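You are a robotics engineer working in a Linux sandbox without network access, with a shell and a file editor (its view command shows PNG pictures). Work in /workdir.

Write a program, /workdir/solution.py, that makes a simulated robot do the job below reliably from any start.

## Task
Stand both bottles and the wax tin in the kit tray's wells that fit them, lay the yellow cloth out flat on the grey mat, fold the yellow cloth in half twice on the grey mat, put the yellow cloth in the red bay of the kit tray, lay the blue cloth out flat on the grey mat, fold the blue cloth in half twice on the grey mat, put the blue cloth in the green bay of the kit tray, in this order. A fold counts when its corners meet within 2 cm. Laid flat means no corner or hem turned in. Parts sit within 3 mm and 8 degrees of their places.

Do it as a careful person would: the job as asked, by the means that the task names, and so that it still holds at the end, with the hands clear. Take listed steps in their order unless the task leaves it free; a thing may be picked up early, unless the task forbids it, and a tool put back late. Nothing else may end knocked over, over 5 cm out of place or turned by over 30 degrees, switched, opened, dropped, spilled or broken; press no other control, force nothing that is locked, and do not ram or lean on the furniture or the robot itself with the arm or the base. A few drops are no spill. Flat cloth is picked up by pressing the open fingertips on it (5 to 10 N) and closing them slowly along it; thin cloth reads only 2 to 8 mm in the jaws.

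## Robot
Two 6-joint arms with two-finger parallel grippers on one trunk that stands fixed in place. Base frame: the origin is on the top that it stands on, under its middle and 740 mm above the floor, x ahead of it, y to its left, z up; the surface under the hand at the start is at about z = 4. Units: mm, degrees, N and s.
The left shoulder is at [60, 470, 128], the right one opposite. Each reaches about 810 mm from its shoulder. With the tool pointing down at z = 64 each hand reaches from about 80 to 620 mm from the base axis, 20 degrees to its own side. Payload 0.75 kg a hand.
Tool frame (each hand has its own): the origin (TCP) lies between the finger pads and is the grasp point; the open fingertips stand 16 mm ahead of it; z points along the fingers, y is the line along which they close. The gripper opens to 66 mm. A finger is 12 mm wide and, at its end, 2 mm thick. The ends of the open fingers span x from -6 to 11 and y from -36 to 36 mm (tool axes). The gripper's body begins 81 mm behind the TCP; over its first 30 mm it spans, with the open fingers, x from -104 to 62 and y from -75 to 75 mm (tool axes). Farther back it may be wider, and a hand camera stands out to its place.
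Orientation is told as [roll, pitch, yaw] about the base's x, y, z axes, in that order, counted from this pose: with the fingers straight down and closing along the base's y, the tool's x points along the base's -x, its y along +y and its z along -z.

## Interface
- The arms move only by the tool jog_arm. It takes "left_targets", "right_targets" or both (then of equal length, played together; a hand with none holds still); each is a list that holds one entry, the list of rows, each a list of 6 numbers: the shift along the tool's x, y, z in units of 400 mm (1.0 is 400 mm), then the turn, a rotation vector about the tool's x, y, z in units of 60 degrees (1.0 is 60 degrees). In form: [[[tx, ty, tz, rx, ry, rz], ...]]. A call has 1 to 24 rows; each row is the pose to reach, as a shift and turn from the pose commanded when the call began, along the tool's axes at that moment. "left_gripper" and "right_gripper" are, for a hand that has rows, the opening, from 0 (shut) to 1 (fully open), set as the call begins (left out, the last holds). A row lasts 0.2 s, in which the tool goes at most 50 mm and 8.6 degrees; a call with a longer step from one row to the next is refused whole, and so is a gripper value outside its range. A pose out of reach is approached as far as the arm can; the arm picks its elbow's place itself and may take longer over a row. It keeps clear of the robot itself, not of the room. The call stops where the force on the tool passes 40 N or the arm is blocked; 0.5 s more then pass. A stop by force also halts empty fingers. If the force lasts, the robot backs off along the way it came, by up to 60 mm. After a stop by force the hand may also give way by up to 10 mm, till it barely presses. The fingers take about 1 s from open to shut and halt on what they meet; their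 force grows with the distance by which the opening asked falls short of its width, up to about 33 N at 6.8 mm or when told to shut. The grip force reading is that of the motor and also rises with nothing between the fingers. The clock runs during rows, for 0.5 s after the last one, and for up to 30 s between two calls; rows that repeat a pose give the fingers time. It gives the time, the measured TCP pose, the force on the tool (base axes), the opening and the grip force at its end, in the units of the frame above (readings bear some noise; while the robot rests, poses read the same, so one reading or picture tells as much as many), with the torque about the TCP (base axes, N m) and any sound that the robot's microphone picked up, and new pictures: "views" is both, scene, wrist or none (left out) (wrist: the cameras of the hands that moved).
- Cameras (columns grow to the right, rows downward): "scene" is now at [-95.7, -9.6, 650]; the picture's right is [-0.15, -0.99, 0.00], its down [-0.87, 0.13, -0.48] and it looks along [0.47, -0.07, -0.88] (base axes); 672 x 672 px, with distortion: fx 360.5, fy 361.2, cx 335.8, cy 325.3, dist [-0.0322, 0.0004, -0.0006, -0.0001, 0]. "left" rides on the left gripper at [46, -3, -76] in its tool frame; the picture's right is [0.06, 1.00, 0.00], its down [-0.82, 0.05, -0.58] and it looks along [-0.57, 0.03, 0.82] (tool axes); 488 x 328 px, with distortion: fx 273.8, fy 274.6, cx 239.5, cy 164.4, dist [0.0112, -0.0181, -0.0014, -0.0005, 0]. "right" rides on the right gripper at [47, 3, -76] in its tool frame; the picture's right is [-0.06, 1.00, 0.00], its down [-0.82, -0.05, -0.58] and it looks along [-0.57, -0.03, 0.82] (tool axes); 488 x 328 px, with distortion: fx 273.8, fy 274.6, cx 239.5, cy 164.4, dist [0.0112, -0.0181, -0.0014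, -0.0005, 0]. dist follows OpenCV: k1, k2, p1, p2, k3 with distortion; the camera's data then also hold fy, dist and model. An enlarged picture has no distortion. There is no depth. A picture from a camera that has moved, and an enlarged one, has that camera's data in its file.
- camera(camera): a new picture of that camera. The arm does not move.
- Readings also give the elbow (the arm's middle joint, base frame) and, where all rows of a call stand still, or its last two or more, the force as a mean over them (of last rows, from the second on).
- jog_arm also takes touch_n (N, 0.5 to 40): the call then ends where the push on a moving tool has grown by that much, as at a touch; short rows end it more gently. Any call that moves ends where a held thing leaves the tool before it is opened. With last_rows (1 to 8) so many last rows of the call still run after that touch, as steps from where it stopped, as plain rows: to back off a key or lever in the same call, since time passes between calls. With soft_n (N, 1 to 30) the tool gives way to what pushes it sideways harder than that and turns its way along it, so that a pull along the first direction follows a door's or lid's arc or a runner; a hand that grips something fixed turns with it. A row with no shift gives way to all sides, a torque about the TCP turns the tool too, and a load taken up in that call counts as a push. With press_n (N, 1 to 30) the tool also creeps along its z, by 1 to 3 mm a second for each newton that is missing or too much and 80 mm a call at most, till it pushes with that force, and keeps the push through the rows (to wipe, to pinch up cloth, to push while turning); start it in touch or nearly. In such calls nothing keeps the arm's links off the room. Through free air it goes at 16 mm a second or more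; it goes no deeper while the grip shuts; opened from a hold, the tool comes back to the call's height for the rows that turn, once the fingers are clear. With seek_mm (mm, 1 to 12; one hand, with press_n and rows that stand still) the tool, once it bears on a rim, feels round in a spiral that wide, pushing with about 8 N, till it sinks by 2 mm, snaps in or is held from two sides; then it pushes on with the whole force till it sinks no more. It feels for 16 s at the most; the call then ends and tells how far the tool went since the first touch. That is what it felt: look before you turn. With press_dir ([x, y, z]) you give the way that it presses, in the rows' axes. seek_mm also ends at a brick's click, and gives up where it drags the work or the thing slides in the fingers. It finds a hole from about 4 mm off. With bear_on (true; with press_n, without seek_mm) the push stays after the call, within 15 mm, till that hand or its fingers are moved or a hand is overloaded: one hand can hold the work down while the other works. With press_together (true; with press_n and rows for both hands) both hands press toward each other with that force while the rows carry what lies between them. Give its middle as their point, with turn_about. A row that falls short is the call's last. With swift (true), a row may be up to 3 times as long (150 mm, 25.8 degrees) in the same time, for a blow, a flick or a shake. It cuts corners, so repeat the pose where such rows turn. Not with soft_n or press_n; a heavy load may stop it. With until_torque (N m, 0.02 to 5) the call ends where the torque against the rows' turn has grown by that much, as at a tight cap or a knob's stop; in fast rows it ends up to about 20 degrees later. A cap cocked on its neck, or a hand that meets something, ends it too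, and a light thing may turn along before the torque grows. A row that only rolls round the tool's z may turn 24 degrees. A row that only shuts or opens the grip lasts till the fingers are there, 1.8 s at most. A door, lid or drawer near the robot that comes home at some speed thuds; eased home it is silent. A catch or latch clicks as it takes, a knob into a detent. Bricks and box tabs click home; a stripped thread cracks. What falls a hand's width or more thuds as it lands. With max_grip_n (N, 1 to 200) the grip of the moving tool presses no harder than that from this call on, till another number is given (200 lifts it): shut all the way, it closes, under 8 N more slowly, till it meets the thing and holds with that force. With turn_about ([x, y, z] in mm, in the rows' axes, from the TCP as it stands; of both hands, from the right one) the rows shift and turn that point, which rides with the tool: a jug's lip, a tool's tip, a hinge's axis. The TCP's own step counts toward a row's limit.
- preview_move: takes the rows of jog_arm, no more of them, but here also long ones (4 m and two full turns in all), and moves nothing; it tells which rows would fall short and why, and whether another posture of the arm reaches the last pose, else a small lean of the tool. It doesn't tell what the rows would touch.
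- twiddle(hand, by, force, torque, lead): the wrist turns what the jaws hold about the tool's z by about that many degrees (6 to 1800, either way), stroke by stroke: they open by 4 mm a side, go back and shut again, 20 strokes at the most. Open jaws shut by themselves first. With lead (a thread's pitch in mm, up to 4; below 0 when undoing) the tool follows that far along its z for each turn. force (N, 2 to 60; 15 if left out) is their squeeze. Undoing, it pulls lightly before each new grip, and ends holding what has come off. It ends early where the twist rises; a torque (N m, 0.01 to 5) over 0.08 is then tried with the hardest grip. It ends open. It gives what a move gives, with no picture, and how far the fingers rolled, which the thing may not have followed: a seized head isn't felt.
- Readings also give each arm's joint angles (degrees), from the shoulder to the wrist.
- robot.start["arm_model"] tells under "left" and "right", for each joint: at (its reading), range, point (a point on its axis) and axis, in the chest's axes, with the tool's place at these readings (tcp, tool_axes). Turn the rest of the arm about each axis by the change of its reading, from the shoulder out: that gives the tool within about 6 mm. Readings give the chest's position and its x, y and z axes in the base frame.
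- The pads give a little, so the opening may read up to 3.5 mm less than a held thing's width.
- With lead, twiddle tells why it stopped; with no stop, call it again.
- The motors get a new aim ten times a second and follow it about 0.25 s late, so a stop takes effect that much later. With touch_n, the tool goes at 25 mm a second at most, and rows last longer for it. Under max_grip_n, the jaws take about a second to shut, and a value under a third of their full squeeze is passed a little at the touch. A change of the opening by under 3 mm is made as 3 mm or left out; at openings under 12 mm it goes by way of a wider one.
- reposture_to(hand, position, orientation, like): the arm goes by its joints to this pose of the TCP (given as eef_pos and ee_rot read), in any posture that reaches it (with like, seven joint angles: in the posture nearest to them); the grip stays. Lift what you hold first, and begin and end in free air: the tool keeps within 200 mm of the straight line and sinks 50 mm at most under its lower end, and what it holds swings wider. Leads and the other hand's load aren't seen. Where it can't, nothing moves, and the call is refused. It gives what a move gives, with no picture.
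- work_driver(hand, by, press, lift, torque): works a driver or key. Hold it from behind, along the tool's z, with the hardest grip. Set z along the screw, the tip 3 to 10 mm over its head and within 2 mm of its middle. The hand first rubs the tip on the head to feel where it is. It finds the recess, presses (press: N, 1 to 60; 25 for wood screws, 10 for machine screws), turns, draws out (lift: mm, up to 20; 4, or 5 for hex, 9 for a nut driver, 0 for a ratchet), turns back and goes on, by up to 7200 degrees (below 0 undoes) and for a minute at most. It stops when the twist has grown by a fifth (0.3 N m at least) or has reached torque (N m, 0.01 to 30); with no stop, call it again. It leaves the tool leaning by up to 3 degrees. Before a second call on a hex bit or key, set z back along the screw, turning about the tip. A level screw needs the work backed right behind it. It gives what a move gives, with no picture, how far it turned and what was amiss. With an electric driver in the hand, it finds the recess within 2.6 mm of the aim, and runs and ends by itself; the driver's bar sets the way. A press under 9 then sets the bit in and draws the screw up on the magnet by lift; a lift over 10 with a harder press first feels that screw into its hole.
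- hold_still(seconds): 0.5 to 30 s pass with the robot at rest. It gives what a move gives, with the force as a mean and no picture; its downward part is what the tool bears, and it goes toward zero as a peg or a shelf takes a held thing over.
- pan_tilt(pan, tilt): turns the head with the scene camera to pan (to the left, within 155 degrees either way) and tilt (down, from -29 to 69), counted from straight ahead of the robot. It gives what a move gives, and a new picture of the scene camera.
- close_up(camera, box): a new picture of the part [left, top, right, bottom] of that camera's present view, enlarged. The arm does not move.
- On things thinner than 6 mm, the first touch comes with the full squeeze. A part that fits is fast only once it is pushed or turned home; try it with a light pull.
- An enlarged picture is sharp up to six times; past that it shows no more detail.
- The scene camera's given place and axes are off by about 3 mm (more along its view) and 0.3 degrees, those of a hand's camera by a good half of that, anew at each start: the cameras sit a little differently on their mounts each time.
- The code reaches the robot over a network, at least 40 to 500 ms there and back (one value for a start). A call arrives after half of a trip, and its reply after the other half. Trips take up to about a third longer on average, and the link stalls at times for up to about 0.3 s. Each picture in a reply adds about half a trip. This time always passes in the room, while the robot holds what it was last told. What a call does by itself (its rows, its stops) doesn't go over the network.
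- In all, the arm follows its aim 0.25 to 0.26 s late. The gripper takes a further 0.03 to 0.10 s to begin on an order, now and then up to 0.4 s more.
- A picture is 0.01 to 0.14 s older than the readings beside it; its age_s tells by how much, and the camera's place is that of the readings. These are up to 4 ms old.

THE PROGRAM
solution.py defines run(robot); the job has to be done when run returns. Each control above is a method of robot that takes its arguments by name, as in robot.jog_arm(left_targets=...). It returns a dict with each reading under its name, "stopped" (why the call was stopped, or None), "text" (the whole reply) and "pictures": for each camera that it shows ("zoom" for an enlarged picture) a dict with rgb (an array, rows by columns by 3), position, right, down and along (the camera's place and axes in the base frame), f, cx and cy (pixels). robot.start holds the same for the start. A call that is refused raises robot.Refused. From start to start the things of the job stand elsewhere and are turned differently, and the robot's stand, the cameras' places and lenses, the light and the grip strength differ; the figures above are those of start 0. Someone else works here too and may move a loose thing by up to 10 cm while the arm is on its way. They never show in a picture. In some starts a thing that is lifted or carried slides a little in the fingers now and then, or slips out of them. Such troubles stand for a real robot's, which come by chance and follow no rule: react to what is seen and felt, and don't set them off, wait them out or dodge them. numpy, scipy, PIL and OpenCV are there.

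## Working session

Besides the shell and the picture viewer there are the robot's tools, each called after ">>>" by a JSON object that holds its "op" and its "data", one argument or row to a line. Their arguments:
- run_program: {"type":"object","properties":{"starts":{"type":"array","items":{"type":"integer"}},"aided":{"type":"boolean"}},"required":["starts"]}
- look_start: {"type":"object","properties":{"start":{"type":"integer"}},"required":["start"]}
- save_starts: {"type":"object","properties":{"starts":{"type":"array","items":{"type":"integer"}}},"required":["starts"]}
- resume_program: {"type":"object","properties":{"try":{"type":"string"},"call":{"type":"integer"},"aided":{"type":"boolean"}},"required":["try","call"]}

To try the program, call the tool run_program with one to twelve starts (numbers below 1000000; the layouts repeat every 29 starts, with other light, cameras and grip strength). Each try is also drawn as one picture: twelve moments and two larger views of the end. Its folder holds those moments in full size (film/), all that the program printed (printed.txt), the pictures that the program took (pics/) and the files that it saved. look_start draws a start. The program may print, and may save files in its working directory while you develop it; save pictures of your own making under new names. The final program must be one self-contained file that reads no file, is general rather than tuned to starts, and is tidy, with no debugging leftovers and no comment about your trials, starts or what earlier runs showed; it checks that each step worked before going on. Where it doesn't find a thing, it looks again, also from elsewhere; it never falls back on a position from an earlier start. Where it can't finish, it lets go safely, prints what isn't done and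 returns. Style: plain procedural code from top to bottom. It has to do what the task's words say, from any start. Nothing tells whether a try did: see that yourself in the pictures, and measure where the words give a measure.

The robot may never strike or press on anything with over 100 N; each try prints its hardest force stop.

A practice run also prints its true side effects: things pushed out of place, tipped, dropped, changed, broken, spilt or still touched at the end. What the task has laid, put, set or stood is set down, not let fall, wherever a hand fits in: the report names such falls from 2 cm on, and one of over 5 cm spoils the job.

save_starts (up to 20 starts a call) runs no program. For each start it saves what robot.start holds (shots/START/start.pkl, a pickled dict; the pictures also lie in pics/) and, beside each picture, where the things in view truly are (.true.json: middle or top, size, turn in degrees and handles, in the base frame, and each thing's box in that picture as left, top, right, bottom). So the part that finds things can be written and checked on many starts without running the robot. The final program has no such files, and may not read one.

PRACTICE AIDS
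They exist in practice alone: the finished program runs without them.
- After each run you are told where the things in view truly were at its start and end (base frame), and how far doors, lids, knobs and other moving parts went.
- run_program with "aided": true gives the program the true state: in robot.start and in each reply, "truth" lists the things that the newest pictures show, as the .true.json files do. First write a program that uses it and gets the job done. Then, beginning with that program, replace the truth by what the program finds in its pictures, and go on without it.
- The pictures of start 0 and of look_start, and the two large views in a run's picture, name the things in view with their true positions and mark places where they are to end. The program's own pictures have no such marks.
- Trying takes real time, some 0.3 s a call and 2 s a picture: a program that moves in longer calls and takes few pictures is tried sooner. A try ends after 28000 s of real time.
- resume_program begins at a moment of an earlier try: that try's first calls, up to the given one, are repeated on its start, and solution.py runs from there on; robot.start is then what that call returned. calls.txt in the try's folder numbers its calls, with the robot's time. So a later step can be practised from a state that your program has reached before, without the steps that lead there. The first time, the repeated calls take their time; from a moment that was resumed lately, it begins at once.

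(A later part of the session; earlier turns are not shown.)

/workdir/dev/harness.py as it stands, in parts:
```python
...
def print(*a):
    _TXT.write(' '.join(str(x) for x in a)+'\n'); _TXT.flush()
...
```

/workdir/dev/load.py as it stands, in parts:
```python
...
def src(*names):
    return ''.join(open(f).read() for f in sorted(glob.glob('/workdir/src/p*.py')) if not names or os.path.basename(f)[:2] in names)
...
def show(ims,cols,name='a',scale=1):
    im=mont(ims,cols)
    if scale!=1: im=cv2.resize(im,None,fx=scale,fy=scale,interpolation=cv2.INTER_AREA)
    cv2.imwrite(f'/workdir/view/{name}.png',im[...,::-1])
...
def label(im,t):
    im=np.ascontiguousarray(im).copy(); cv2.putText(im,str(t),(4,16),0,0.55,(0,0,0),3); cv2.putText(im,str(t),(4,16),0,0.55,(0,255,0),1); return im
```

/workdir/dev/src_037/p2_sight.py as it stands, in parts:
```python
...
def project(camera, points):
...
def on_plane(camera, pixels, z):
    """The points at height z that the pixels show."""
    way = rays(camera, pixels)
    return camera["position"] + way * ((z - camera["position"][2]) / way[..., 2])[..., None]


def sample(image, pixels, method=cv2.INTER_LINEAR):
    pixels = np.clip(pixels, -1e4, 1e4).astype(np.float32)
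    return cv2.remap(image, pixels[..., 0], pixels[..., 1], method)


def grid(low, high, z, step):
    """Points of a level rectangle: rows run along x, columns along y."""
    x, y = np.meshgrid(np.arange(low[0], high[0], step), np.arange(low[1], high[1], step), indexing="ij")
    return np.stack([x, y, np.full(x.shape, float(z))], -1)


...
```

>>> {"op": "run_program", "data": {
  "starts": [200,201,202,203,204,205,206,207,208,209,210,211],
  "aided": false
}}

```text
start 200: the program ran to its end; ended at 3099 s after 1887 calls; force stops 1, the hardest at 40 N; side effects: none; picture: runs/037_start200/film.png
truly, at the start (base frame, mm): white polish bottle middle [251.0, -604.0, 55.0], turned -172.0 degrees; lemon oil bottle middle [423.0, -511.0, 43.0], turned 176.0 degrees; wax tin middle [237.0, -514.0, 17.0], turned -80.0 degrees; yellow cloth middle [246.0, 266.0, 15.0], its own corners [[222.0, 265.0, 1.0], [205.0, 177.0, 1.0], [290.0, 170.0, 26.0], [304.0, 363.0, 1.0]], 41% lying open; grey mat top [395.0, -10.0, 4.0], turned -90.0 degrees; red bay of the kit tray top [316.0, -297.0, 5.0], turned -90.0 degrees; blue cloth middle [545.0, 269.0, 15.0], its own corners [[463.0, 317.0, 1.0], [522.0, 273.0, 1.0], [653.0, 218.0, 1.0], [618.0, 349.0, 1.0]], 31% lying open; green bay of the kit tray top [493.0, -297.0, 5.0], turned -90.0 degrees; kit tray middle [405.0, -330.0, 12.0], turned -90.0 degrees
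truly, at the end (base frame, mm): white polish bottle middle [514.0, -419.0, 60.0], turned -131.0 degrees; lemon oil bottle middle [403.0, -419.0, 48.0], turned -169.0 degrees; wax tin middle [293.0, -420.0, 22.0], turned -53.0 degrees; yellow cloth middle [323.0, -296.0, 11.0], its own corners [[254.0, -252.0, 9.0], [267.0, -264.0, 11.0], [262.0, -240.0, 6.0], [267.0, -252.0, 8.0]], 26% lying open; grey mat top [395.0, -10.0, 4.0], turned -90.0 degrees; red bay of the kit tray top [314.0, -297.0, 5.0], turned -90.0 degrees; blue cloth middle [485.0, -301.0, 11.0], its own corners [[426.0, -248.0, 8.0], [428.0, -244.0, 19.0], [441.0, -243.0, 26.0], [429.0, -254.0, 7.0]], 24% lying open; green bay of the kit tray top [491.0, -296.0, 5.0], turned -90.0 degrees; kit tray middle [403.0, -330.0, 12.0], turned -90.0 degrees
Starting over with the yellow cloth: its corners do not meet
Starting over with the yellow cloth: its fold is not even
Starting over with the yellow cloth: its corners do not meet
Starting over with the blue cloth: it does not lie neatly in its bay

start 201: the program ran to its end; ended at 1823 s after 932 calls; force stops 20, the hardest at 46 N; side effects: none; picture: runs/037_start201/film.png
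truly, at the start (base frame, mm): white polish bottle middle [187.0, -591.0, 55.0], turned 139.0 degrees; lemon oil bottle middle [583.0, -598.0, 43.0], turned -89.0 degrees; wax tin middle [306.0, -616.0, 17.0], turned 102.0 degrees; yellow cloth middle [285.0, 241.0, 15.0], its own corners [[263.0, 266.0, 1.0], [200.0, 182.0, 2.0], [288.0, 107.0, 1.0], [380.0, 260.0, 1.0]], 44% lying open; grey mat top [395.0, -60.0, 4.0], turned -90.0 degrees; red bay of the kit tray top [316.0, -347.0, 5.0], turned -90.0 degrees; blue cloth middle [527.0, 274.0, 17.0], its own corners [[434.0, 285.0, 1.0], [512.0, 258.0, 1.0], [622.0, 245.0, 1.0], [565.0, 379.0, 1.0]], 29% lying open; green bay of the kit tray top [493.0, -347.0, 5.0], turned -90.0 degrees
truly, at the end (base frame, mm): white polish bottle middle [516.0, -470.0, 60.0], turned -176.0 degrees; lemon oil bottle middle [404.0, -470.0, 48.0], turned -76.0 degrees; wax tin middle [295.0, -469.0, 22.0], turned 136.0 degrees; yellow cloth middle [349.0, -36.0, 12.0], its own corners [[345.0, 81.0, 23.0], [297.0, -38.0, 5.0], [313.0, -170.0, 16.0], [432.0, -18.0, 5.0]], 51% lying open; grey mat top [395.0, -60.0, 4.0], turned -90.0 degrees; red bay of the kit tray top [316.0, -347.0, 5.0], turned -90.0 degrees; blue cloth middle [527.0, 274.0, 17.0], its own corners [[434.0, 285.0, 1.0], [512.0, 258.0, 1.0], [622.0, 245.0, 1.0], [565.0, 379.0, 1.0]], 29% lying open; green bay of the kit tray top [493.0, -347.0, 5.0], turned -90.0 degrees; kit tray middle [405.0, -380.0, 12.0], turned -90.0 degrees
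Stopped: the yellow cloth would not lie flat
Not done: folding and stowing the yellow cloth
Not done: folding and stowing the blue cloth

start 202: the program ran to its end; ended at 1040 s after 658 calls; force stops 1, the hardest at 40 N; side effects: none; picture: runs/037_start202/film.png
truly, at the start (base frame, mm): white polish bottle middle [399.0, -593.0, 55.0], turned -121.0 degrees; lemon oil bottle middle [642.0, -429.0, 43.0], turned -95.0 degrees; wax tin middle [546.0, -571.0, 17.0], turned -24.0 degrees; yellow cloth middle [313.0, 317.0, 15.0], its own corners [[288.0, 341.0, 1.0], [257.0, 246.0, 23.0], [313.0, 242.0, 3.0], [404.0, 380.0, 1.0]], 40% lying open; grey mat top [395.0, -10.0, 4.0], turned -90.0 degrees; red bay of the kit tray top [316.0, -297.0, 5.0], turned -90.0 degrees; blue cloth middle [543.0, 263.0, 15.0], its own corners [[450.0, 244.0, 1.0], [525.0, 243.0, 1.0], [660.0, 285.0, 1.0], [550.0, 374.0, 1.0]], 32% lying open; green bay of the kit tray top [493.0, -297.0, 5.0], turned -90.0 degrees
truly, at the end (base frame, mm): white polish bottle middle [516.0, -419.0, 60.0], turned -94.0 degrees; lemon oil bottle middle [405.0, -419.0, 48.0], turned -90.0 degrees; wax tin middle [295.0, -420.0, 22.0], turned 0.0 degrees; yellow cloth middle [322.0, -293.0, 8.0], its own corners [[257.0, -242.0, 6.0], [256.0, -239.0, 7.0], [257.0, -243.0, 7.0], [265.0, -241.0, 21.0]], 26% lying open; grey mat top [395.0, -10.0, 4.0], turned -90.0 degrees; red bay of the kit tray top [316.0, -297.0, 5.0], turned -90.0 degrees; blue cloth middle [502.0, -293.0, 12.0], its own corners [[445.0, -234.0, 7.0], [453.0, -251.0, 7.0], [446.0, -231.0, 11.0], [454.0, -248.0, 11.0]], 24% lying open; green bay of the kit tray top [493.0, -297.0,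 5.0], turned -90.0 degrees; kit tray middle [405.0, -330.0, 12.0], turned -90.0 degrees

start 203: the program ran to its end; ended at 2640 s after 1680 calls; force stops 2, the hardest at 40 N; side effects: none; picture: runs/037_start203/film.png
truly, at the start (base frame, mm): white polish bottle middle [347.0, -538.0, 55.0], turned 105.0 degrees; lemon oil bottle middle [552.0, -510.0, 43.0], turned 119.0 degrees; wax tin middle [234.0, -532.0, 17.0], turned -158.0 degrees; yellow cloth middle [217.0, 231.0, 16.0], its own corners [[189.0, 256.0, 2.0], [171.0, 189.0, 36.0], [260.0, 122.0, 7.0], [281.0, 345.0, 5.0]], 40% lying open; grey mat top [345.0, -10.0, 4.0], turned -90.0 degrees; red bay of the kit tray top [266.0, -297.0, 5.0], turned -90.0 degrees; blue cloth middle [496.0, 291.0, 15.0], its own corners [[423.0, 325.0, 1.0], [485.0, 271.0, 1.0], [597.0, 254.0, 1.0], [527.0, 288.0, 33.0]], 23% lying open; green bay of the kit tray top [443.0, -297.0, 5.0], turned -90.0 degrees; kit tray middle [355.0, -330.0, 12.0], turned -90.0 degrees
truly, at the end (base frame, mm): white polish bottle middle [466.0, -420.0, 60.0], turned 125.0 degrees; lemon oil bottle middle [356.0, -420.0, 48.0], turned 133.0 degrees; wax tin middle [246.0, -420.0, 22.0], turned -121.0 degrees; yellow cloth middle [279.0, -297.0, 9.0], its own corners [[219.0, -241.0, 7.0], [232.0, -257.0, 8.0], [210.0, -256.0, 24.0], [221.0, -246.0, 22.0]], 26% lying open; grey mat top [345.0, -10.0, 4.0], turned -90.0 degrees; red bay of the kit tray top [266.0, -297.0, 5.0], turned -90.0 degrees; blue cloth middle [453.0, -293.0, 10.0], its own corners [[397.0, -233.0, 6.0], [387.0, -245.0, 6.0], [388.0, -247.0, 13.0], [393.0, -235.0, 6.0]], 26% lying open; green bay of the kit tray top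 [443.0, -297.0, 5.0], turned -90.0 degrees; kit tray middle [355.0, -330.0, 12.0], turned -90.0 degrees
Starting over with the yellow cloth: its corners do not meet
Starting over with the yellow cloth: its corners do not meet
Starting over with the yellow cloth: its upper layers overhang

start 204: the program ran to its end; ended at 2208 s after 1293 calls; force stops 0; side effects: none; picture: runs/037_start204/film.png
truly, at the start (base frame, mm): white polish bottle middle [180.0, -535.0, 55.0], turned 179.0 degrees; lemon oil bottle middle [386.0, -569.0, 43.0], turned -100.0 degrees; wax tin middle [266.0, -517.0, 17.0], turned 173.0 degrees; yellow cloth middle [287.0, 342.0, 17.0], its own corners [[278.0, 355.0, 1.0], [223.0, 269.0, 18.0], [318.0, 224.0, 1.0], [360.0, 449.0, 5.0]], 41% lying open; grey mat top [395.0, -10.0, 4.0], turned -90.0 degrees; red bay of the kit tray top [317.0, -297.0, 5.0], turned -90.0 degrees; blue cloth middle [554.0, 245.0, 14.0], its own corners [[470.0, 299.0, 1.0], [526.0, 255.0, 1.0], [649.0, 195.0, 1.0], [645.0, 319.0, 1.0]], 30% lying open; green bay of the kit tray top [494.0, -297.0, 5.0], turned -90.0 degrees; kit tray middle [405.0, -330.0, 12.0], turned -90.0 degrees
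truly, at the end (base frame, mm): white polish bottle middle [517.0, -419.0, 60.0], turned -147.0 degrees; lemon oil bottle middle [408.0, -419.0, 48.0], turned -73.0 degrees; wax tin middle [297.0, -420.0, 22.0], turned -161.0 degrees; yellow cloth middle [354.0, 9.0, 9.0], its own corners [[245.0, -106.0, 16.0], [442.0, -72.0, 6.0], [440.0, 128.0, 12.0], [295.0, 111.0, 5.0]], 74% lying open; grey mat top [395.0, -10.0, 4.0], turned -90.0 degrees; red bay of the kit tray top [318.0, -296.0, 5.0], turned -90.0 degrees; blue cloth middle [554.0, 245.0, 14.0], its own corners [[470.0, 299.0, 1.0], [526.0, 255.0, 1.0], [649.0, 195.0, 1.0], [645.0, 319.0, 1.0]], 30% lying open; green bay of the kit tray top [495.0, -296.0, 5.0], turned -90.0 degrees; kit tray middle [407.0, -330.0, 12.0], turned -90.0 degrees
Stopped: the yellow cloth would not lie flat
Not done: folding and stowing the yellow cloth
Not done: folding and stowing the blue cloth

start 205: the program ran to its end; ended at 3816 s after 2431 calls; force stops 0; side effects: none; picture: runs/037_start205/film.png
truly, at the start (base frame, mm): white polish bottle middle [421.0, -581.0, 55.0], turned -85.0 degrees; lemon oil bottle middle [308.0, -534.0, 43.0], turned -30.0 degrees; wax tin middle [533.0, -538.0, 17.0], turned -53.0 degrees; yellow cloth middle [279.0, 255.0, 16.0], its own corners [[252.0, 277.0, 1.0], [199.0, 187.0, 2.0], [284.0, 133.0, 27.0], [386.0, 299.0, 4.0]], 40% lying open; grey mat top [395.0, -10.0, 4.0], turned -90.0 degrees; red bay of the kit tray top [316.0, -297.0, 5.0], turned -90.0 degrees; blue cloth middle [582.0, 227.0, 14.0], its own corners [[503.0, 284.0, 1.0], [554.0, 233.0, 1.0], [691.0, 173.0, 1.0], [640.0, 319.0, 1.0]], 32% lying open; green bay of the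 kit tray top [493.0, -297.0, 5.0], turned -90.0 degrees; kit tray middle [405.0, -330.0, 12.0], turned -90.0 degrees
truly, at the end (base frame, mm): white polish bottle middle [514.0, -420.0, 60.0], turned -61.0 degrees; lemon oil bottle middle [403.0, -422.0, 48.0], turned -8.0 degrees; wax tin middle [293.0, -423.0, 22.0], turned -32.0 degrees; yellow cloth middle [318.0, -296.0, 9.0], its own corners [[266.0, -239.0, 8.0], [260.0, -237.0, 17.0], [263.0, -233.0, 16.0], [260.0, -261.0, 6.0]], 26% lying open; grey mat top [395.0, -10.0, 4.0], turned -90.0 degrees; red bay of the kit tray top [313.0, -299.0, 5.0], turned -89.0 degrees; blue cloth middle [308.0, -107.0, 9.0], its own corners [[351.0, -193.0, 10.0], [292.0, -98.0, 25.0], [369.0, -165.0, 5.0], [363.0, -169.0, 13.0]], 27% lying open; green bay of the kit tray top [490.0, -297.0, 5.0], turned -89.0 degrees; kit tray middle [402.0, -332.0, 12.0], turned -89.0 degrees
Starting over with the yellow cloth: its corners do not meet
Starting over with the yellow cloth: its corners do not meet
Starting over with the blue cloth: its corners do not meet
Starting over with the blue cloth: its fold is not even
Starting over with the blue cloth: its corners do not meet
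Starting over with the blue cloth: its fold is not even
Stopped: the blue cloth could not be folded and stowed neatly
Not done: folding and stowing the blue cloth

start 206: the program ran to its end; ended at 2719 s after 1620 calls; force stops 0; side effects: none; picture: runs/037_start206/film.png
truly, at the start (base frame, mm): white polish bottle middle [267.0, -634.0, 55.0], turned 23.0 degrees; lemon oil bottle middle [460.0, -589.0, 43.0], turned 18.0 degrees; wax tin middle [583.0, -597.0, 17.0], turned -161.0 degrees; yellow cloth middle [246.0, 256.0, 15.0], its own corners [[248.0, 259.0, 1.0], [169.0, 234.0, 30.0], [237.0, 137.0, 1.0], [350.0, 284.0, 2.0]], 39% lying open; grey mat top [395.0, -60.0, 4.0], turned -90.0 degrees; red bay of the kit tray top [316.0, -347.0, 5.0], turned -90.0 degrees; blue cloth middle [548.0, 212.0, 15.0], its own corners [[459.0, 218.0, 1.0], [532.0, 197.0, 1.0], [639.0, 176.0, 1.0], [615.0, 298.0, 1.0]], 29% lying open; green bay of the kit tray top [493.0, -347.0, 5.0], turned -90.0 degrees; kit tray middle [405.0, -380.0, 12.0], turned -90.0 degrees
truly, at the end (base frame, mm): white polish bottle middle [515.0, -469.0, 60.0], turned 62.0 degrees; lemon oil bottle middle [403.0, -470.0, 48.0], turned 34.0 degrees; wax tin middle [294.0, -470.0, 22.0], turned -147.0 degrees; yellow cloth middle [388.0, -44.0, 6.0], its own corners [[515.0, 72.0, 7.0], [270.0, 87.0, 10.0], [260.0, -151.0, 19.0], [500.0, -170.0, 20.0]], 96% lying open; grey mat top [395.0, -60.0, 4.0], turned -90.0 degrees; red bay of the kit tray top [315.0, -347.0, 5.0], turned -90.0 degrees; blue cloth middle [548.0, 212.0, 15.0], its own corners [[459.0, 218.0, 1.0], [532.0, 197.0, 1.0], [639.0, 176.0, 1.0], [615.0, 298.0, 1.0]], 29% lying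 open; green bay of the kit tray top [492.0, -346.0, 5.0], turned -90.0 degrees; kit tray middle [403.0, -380.0, 12.0], turned -90.0 degrees
Starting over with the yellow cloth: its corners do not meet
Starting over with the yellow cloth: its corners do not meet
Starting over with the yellow cloth: its corners do not meet
Starting over with the yellow cloth: it does not lie neatly in its bay
Stopped: the yellow cloth would not lie flat
Not done: folding and stowing the yellow cloth
Not done: folding and stowing the blue cloth

start 207: the program ran to its end; ended at 2742 s after 1373 calls; force stops 1, the hardest at 40 N; side effects: none; picture: runs/037_start207/film.png
truly, at the start (base frame, mm): white polish bottle middle [380.0, -519.0, 55.0], turned 83.0 degrees; lemon oil bottle middle [202.0, -551.0, 43.0], turned 93.0 degrees; wax tin middle [645.0, -528.0, 17.0], turned -30.0 degrees; yellow cloth middle [286.0, 326.0, 14.0], its own corners [[270.0, 340.0, 1.0], [186.0, 272.0, 2.0], [279.0, 204.0, 1.0], [377.0, 380.0, 1.0]], 43% lying open; grey mat top [395.0, -10.0, 4.0], turned -90.0 degrees; red bay of the kit tray top [316.0, -297.0, 5.0], turned -90.0 degrees; blue cloth middle [549.0, 260.0, 17.0], its own corners [[480.0, 307.0, 1.0], [532.0, 247.0, 1.0], [611.0, 166.0, 1.0], [550.0, 234.0, 42.0]], 25% lying open; green bay of the kit tray top [493.0, -297.0, 5.0], turned -90.0 degrees
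truly, at the end (base frame, mm): white polish bottle middle [514.0, -420.0, 60.0], turned 98.0 degrees; lemon oil bottle middle [405.0, -420.0, 48.0], turned 127.0 degrees; wax tin middle [651.0, -525.0, 17.0], turned -30.0 degrees; yellow cloth middle [390.0, -19.0, 6.0], its own corners [[515.0, 106.0, 10.0], [282.0, 90.0, 8.0], [270.0, -133.0, 23.0], [511.0, -136.0, 11.0]], 94% lying open; grey mat top [395.0, -10.0, 4.0], turned -90.0 degrees; red bay of the kit tray top [316.0, -297.0, 5.0], turned -90.0 degrees; blue cloth middle [549.0, 260.0, 17.0], its own corners [[480.0, 307.0, 1.0], [532.0, 247.0, 1.0], [611.0, 166.0, 1.0], [550.0, 234.0, 42.0]], 25% lying open; green bay of the kit tray top [493.0, -297.0, 5.0], turned -90.0 degrees; kit tray middle [405.0, -330.0, 12.0], turned -90.0 degrees
Starting over with the yellow cloth: its fold is not even
Starting over with the yellow cloth: its fold is not even
Starting over with the yellow cloth: its fold is not even
Stopped: the yellow cloth would not lie flat
Not done: standing the wax tin in its well
Not done: folding and stowing the yellow cloth
Not done: folding and stowing the blue cloth

start 208: the program ran to its end; ended at 4110 s after 2655 calls; force stops 0; side effects: none; picture: runs/037_start208/film.png
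truly, at the start (base frame, mm): white polish bottle middle [129.0, -585.0, 55.0], turned -157.0 degrees; lemon oil bottle middle [321.0, -529.0, 43.0], turned -172.0 degrees; wax tin middle [471.0, -537.0, 17.0], turned 169.0 degrees; yellow cloth middle [137.0, 248.0, 16.0], its own corners [[136.0, 261.0, 1.0], [64.0, 190.0, 21.0], [114.0, 141.0, 6.0], [254.0, 308.0, 2.0]], 40% lying open; grey mat top [295.0, -10.0, 4.0], turned -90.0 degrees; red bay of the kit tray top [216.0, -297.0, 5.0], turned -90.0 degrees; blue cloth middle [465.0, 251.0, 14.0], its own corners [[390.0, 305.0, 1.0], [450.0, 246.0, 1.0], [547.0, 201.0, 1.0], [549.0, 335.0, 1.0]], 31% lying open; green bay of the kit tray top [393.0, -297.0, 5.0], turned -90.0 degrees
truly, at the end (base frame, mm): white polish bottle middle [414.0, -420.0, 60.0], turned -89.0 degrees; lemon oil bottle middle [303.0, -420.0, 48.0], turned -145.0 degrees; wax tin middle [195.0, -421.0, 22.0], turned -167.0 degrees; yellow cloth middle [226.0, -297.0, 10.0], its own corners [[163.0, -243.0, 19.0], [159.0, -247.0, 7.0], [158.0, -256.0, 11.0], [165.0, -242.0, 18.0]], 25% lying open; grey mat top [295.0, -10.0, 4.0], turned -90.0 degrees; red bay of the kit tray top [215.0, -297.0, 5.0], turned -90.0 degrees; blue cloth middle [400.0, -295.0, 9.0], its own corners [[339.0, -240.0, 15.0], [336.0, -241.0, 15.0], [334.0, -241.0, 6.0], [338.0, -247.0, 20.0]], 26% lying open; green bay of the kit tray top [392.0, -296.0, 5.0], turned -90.0 degrees; kit tray middle [303.0, -330.0, 12.0], turned -90.0 degrees
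Starting over with the blue cloth: it does not lie neatly in its bay
Starting over with the blue cloth: its corners do not meet
Starting over with the blue cloth: its corners do not meet
Starting over with the blue cloth: it does not lie neatly in its bay
Starting over with the blue cloth: its fold is not even

start 209: the program ran to its end; ended at 2080 s after 1323 calls; force stops 1, the hardest at 40 N; side effects: none; picture: runs/037_start209/film.png
truly, at the start (base frame, mm): white polish bottle middle [371.0, -511.0, 55.0], turned -114.0 degrees; lemon oil bottle middle [472.0, -568.0, 43.0], turned 166.0 degrees; wax tin middle [204.0, -515.0, 17.0], turned -61.0 degrees; yellow cloth middle [264.0, 292.0, 15.0], its own corners [[224.0, 283.0, 1.0], [223.0, 194.0, 2.0], [325.0, 186.0, 8.0], [317.0, 374.0, 1.0]], 42% lying open; grey mat top [395.0, -10.0, 4.0], turned -90.0 degrees; red bay of the kit tray top [316.0, -297.0, 5.0], turned -90.0 degrees; blue cloth middle [568.0, 302.0, 15.0], its own corners [[482.0, 286.0, 1.0], [562.0, 287.0, 1.0], [677.0, 333.0, 1.0], [564.0, 417.0, 1.0]], 32% lying open; green bay of the kit tray top [493.0, -297.0, 5.0], turned -90.0 degrees; kit tray middle [405.0, -330.0, 12.0], turned -90.0 degrees
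truly, at the end (base frame, mm): white polish bottle middle [517.0, -420.0, 60.0], turned -96.0 degrees; lemon oil bottle middle [405.0, -420.0, 48.0], turned -178.0 degrees; wax tin middle [295.0, -420.0, 22.0], turned -32.0 degrees; yellow cloth middle [352.0, -19.0, 12.0], its own corners [[317.0, 18.0, 19.0], [445.0, -38.0, 18.0], [270.0, -139.0, 24.0], [399.0, 5.0, 13.0]], 41% lying open; grey mat top [395.0, -10.0, 4.0], turned -90.0 degrees; red bay of the kit tray top [317.0, -296.0, 5.0], turned -90.0 degrees; blue cloth middle [568.0, 302.0, 15.0], its own corners [[482.0, 286.0, 1.0], [562.0, 287.0, 1.0], [677.0, 333.0, 1.0], [564.0, 417.0, 1.0]], 32% lying open; green bay of the kit tray top [494.0, -296.0, 5.0], turned -90.0 degrees; kit tray middle [406.0, -330.0, 12.0], turned -90.0 degrees
Stopped: the yellow cloth would not lie flat
Not done: folding and stowing the yellow cloth
Not done: folding and stowing the blue cloth

start 210: the program ran to its end; ended at 3594 s after 2339 calls; force stops 0; side effects: none; picture: runs/037_start210/film.png
truly, at the start (base frame, mm): white polish bottle middle [375.0, -566.0, 55.0], turned -136.0 degrees; lemon oil bottle middle [516.0, -588.0, 43.0], turned 52.0 degrees; wax tin middle [211.0, -581.0, 17.0], turned 179.0 degrees; yellow cloth middle [177.0, 240.0, 17.0], its own corners [[174.0, 234.0, 1.0], [105.0, 203.0, 21.0], [241.0, 139.0, 1.0], [244.0, 333.0, 1.0]], 37% lying open; grey mat top [345.0, -60.0, 4.0], turned -90.0 degrees; red bay of the kit tray top [266.0, -347.0, 5.0], turned -90.0 degrees; blue cloth middle [478.0, 209.0, 13.0], its own corners [[403.0, 249.0, 3.0], [473.0, 192.0, 0.0], [562.0, 168.0, 1.0], [550.0, 290.0, 14.0]], 26% lying open; green bay of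 the kit tray top [443.0, -347.0, 5.0], turned -90.0 degrees; kit tray middle [355.0, -380.0, 12.0], turned -90.0 degrees
truly, at the end (base frame, mm): white polish bottle middle [466.0, -469.0, 60.0], turned -117.0 degrees; lemon oil bottle middle [355.0, -469.0, 48.0], turned 65.0 degrees; wax tin middle [245.0, -470.0, 22.0], turned -144.0 degrees; yellow cloth middle [277.0, -349.0, 9.0], its own corners [[222.0, -293.0, 29.0], [227.0, -312.0, 6.0], [213.0, -301.0, 6.0], [231.0, -308.0, 9.0]], 25% lying open; grey mat top [345.0, -60.0, 4.0], turned -90.0 degrees; red bay of the kit tray top [266.0, -346.0, 5.0], turned -90.0 degrees; blue cloth middle [447.0, -343.0, 9.0], its own corners [[389.0, -285.0, 9.0], [382.0, -291.0, 10.0], [380.0, -289.0, 17.0], [389.0, -299.0, 6.0]], 26% lying open; green bay of the kit tray top [443.0, -346.0, 5.0], turned -90.0 degrees; kit tray middle [355.0, -380.0, 12.0], turned -90.0 degrees
Starting over with the yellow cloth: its corners do not meet
Starting over with the yellow cloth: its corners do not meet
Starting over with the blue cloth: its corners do not meet
Starting over with the blue cloth: its corners do not meet
Starting over with the blue cloth: its corners do not meet

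start 211: the program ran to its end; ended at 1422 s after 900 calls; force stops 0; side effects: none; picture: runs/037_start211/film.png
truly, at the start (base frame, mm): white polish bottle middle [208.0, -515.0, 55.0], turned -150.0 degrees; lemon oil bottle middle [462.0, -502.0, 43.0], turned -141.0 degrees; wax tin middle [396.0, -630.0, 17.0], turned 77.0 degrees; yellow cloth middle [284.0, 319.0, 15.0], its own corners [[275.0, 334.0, 1.0], [227.0, 229.0, 1.0], [318.0, 206.0, 1.0], [369.0, 426.0, 5.0]], 43% lying open; grey mat top [395.0, -10.0, 4.0], turned -90.0 degrees; red bay of the kit tray top [316.0, -297.0, 5.0], turned -90.0 degrees; blue cloth middle [571.0, 243.0, 14.0], its own corners [[478.0, 259.0, 1.0], [556.0, 231.0, 1.0], [678.0, 226.0, 1.0], [621.0, 344.0, 1.0]], 31% lying open; green bay of the kit tray top [493.0, -297.0, 5.0], turned -90.0 degrees; kit tray middle [405.0, -330.0, 12.0], turned -90.0 degrees
truly, at the end (base frame, mm): white polish bottle middle [516.0, -420.0, 60.0], turned -127.0 degrees; lemon oil bottle middle [405.0, -421.0, 48.0], turned -127.0 degrees; wax tin middle [296.0, -422.0, 22.0], turned 114.0 degrees; yellow cloth middle [325.0, -297.0, 9.0], its own corners [[256.0, -246.0, 8.0], [258.0, -247.0, 15.0], [262.0, -241.0, 18.0], [259.0, -246.0, 6.0]], 26% lying open; grey mat top [395.0, -10.0, 4.0], turned -90.0 degrees; red bay of the kit tray top [316.0, -299.0, 5.0], turned -90.0 degrees; blue cloth middle [503.0, -283.0, 10.0], its own corners [[437.0, -245.0, 6.0], [435.0, -230.0, 15.0], [439.0, -232.0, 14.0], [437.0, -237.0, 13.0]], 25% lying open; green bay of the kit tray top [493.0, -298.0, 5.0], turned -90.0 degrees; kit tray middle [405.0, -332.0, 12.0], turned -90.0 degrees
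Starting over with the blue cloth: its corners do not meet
```

```bash
cd /workdir; cp solution.py dev/solution_037.py; ls runs/037_start201 runs/037_start201/pics | head -30; ls runs/037_start201/pics | wc -l; sed -n 150,175p runs/037_start201/calls.txt | cut -c1-220; grep -n -i "stop" runs/037_start201/calls.txt | cut -c1-260 | head -30; cat dev/mont.py; cat runs/037_start201/pics/$(ls runs/037_start201/pics | grep zoom | tail -2 | head -1) | head -c 900
```

```text
runs/037_start201:
calls.txt
film
film.png
pics
printed.txt
solution.py

runs/037_start201/pics:
000_left.json
000_left.png
000_right.json
000_right.png
000_scene.json
000_scene.png
002_scene.json
002_scene.png
003_zoom.json
003_zoom.png
004_zoom.json
004_zoom.png
006_right.json
006_right.png
009_right.json
009_right.png
012_right.json
012_right.png
014_right.json
014_right.png
017_right.json
276
150 275.3 s close_up
151 277.3 s pan_tilt
152 277.9 s camera
153 278.5 s close_up
154 280.5 s pan_tilt
155 284.7 s jog_arm
156 285.7 s jog_arm
157 287.1 s jog_arm
158 288.5 s jog_arm
159 290.0 s jog_arm
160 291.2 s jog_arm
161 293.2 s jog_arm
162 294.2 s jog_arm
163 299.1 s jog_arm
164 302.8 s jog_arm
165 306.4 s jog_arm
166 310.1 s jog_arm
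167 315.9 s jog_arm
168 317.3 s jog_arm
169 318.7 s jog_arm
170 321.0 s jog_arm
171 322.3 s jog_arm
172 323.6 s jog_arm
173 324.9 s jog_arm
174 326.3 s jog_arm
175 327.8 s jog_arm
import pickle, sys, numpy as np, cv2
from PIL import Image
def mont(ims, cols):
    h=max(i.shape[0] for i in ims); w=max(i.shape[1] for i in ims)
    rows=(len(ims)+cols-1)//cols
    out=np.zeros((rows*h,cols*w,3),np.uint8)
    for k,i in enumerate(ims):
        out[(k//cols)*h:(k//cols)*h+i.shape[0],(k%cols)*w:(k%cols)*w+i.shape[1]]=i
    return out
if __name__=='__main__':
    for a in range(0,30,6):
        ims=[]
        for s in range(a,a+6):
            d=pickle.load(open(f'shots/{s}/start.pkl','rb'))
            im=d['pictures']['scene']['rgb'][60:520].copy()
            cv2.putText(im,str(s),(10,30),0,1,(255,0,0),2)
            ims.append(im)
        Image.fromarray(mont(ims,2)).save(f'view/m{a}.png')
{"position": [-83.8, -10.7, 664.1], "right": [-0.1386, -0.9903, 0.0], "down": [-0.7594, 0.1063, -0.6419], "along": [0.6357, -0.089, -0.7668], "f": 1893.3, "cx": 437.0, "cy": 141.7, "age_s": 0.024}
```

```bash
cd /workdir; cat > dev/seq.py <<'E'
import sys,glob,json,re,os; sys.path.insert(0,'/workdir/dev')
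from load import *
def cam(f):
    j=json.load(open(f[:-4]+'.json')); c={k:(np.array(v) if isinstance(v,list) else v) for k,v in j.items()}; c['rgb']=cv2.imread(f)[...,::-1].copy(); return c
def zooms(run):
    T={int(l.split()[0]):(float(l.split()[1]),l.split()[3]) for l in open(run+'/calls.txt') if l[0].isdigit()}
    out=[]
    for f in sorted(glob.glob(run+'/pics/*_zoom.png'),key=lambda f:int(os.path.basename(f).split('_')[0])):
        n=int(os.path.basename(f).split('_')[0]); out.append((n,T.get(n,(0,''))[0],f))
    return out,T
if __name__=='__main__':
    exec(src())
    run='/workdir/runs/037_start'+sys.argv[1]; Z,T=zooms(run); ims=[]
    t0=float(sys.argv[2]) if len(sys.argv)>2 else 0
    for n,t,f in Z:
        if t<t0: continue
        c=cam(f); mid=on_plane(c,np.array([[335.,335.]]),4)[0]
        if mid[1]<-260: continue
        g=grid((130,-290),(610,250),5,2.4)[::-1,::-1]
        ims.append(label(sample(c['rgb'],project(c,g)),'%d %d'%(n,t)))
    print(len(ims)); show(ims[:48],8,'s'+sys.argv[1])
E
for s in 201 204 209; do python3 dev/seq.py $s & done; wait
```

```text
41
41
41
```

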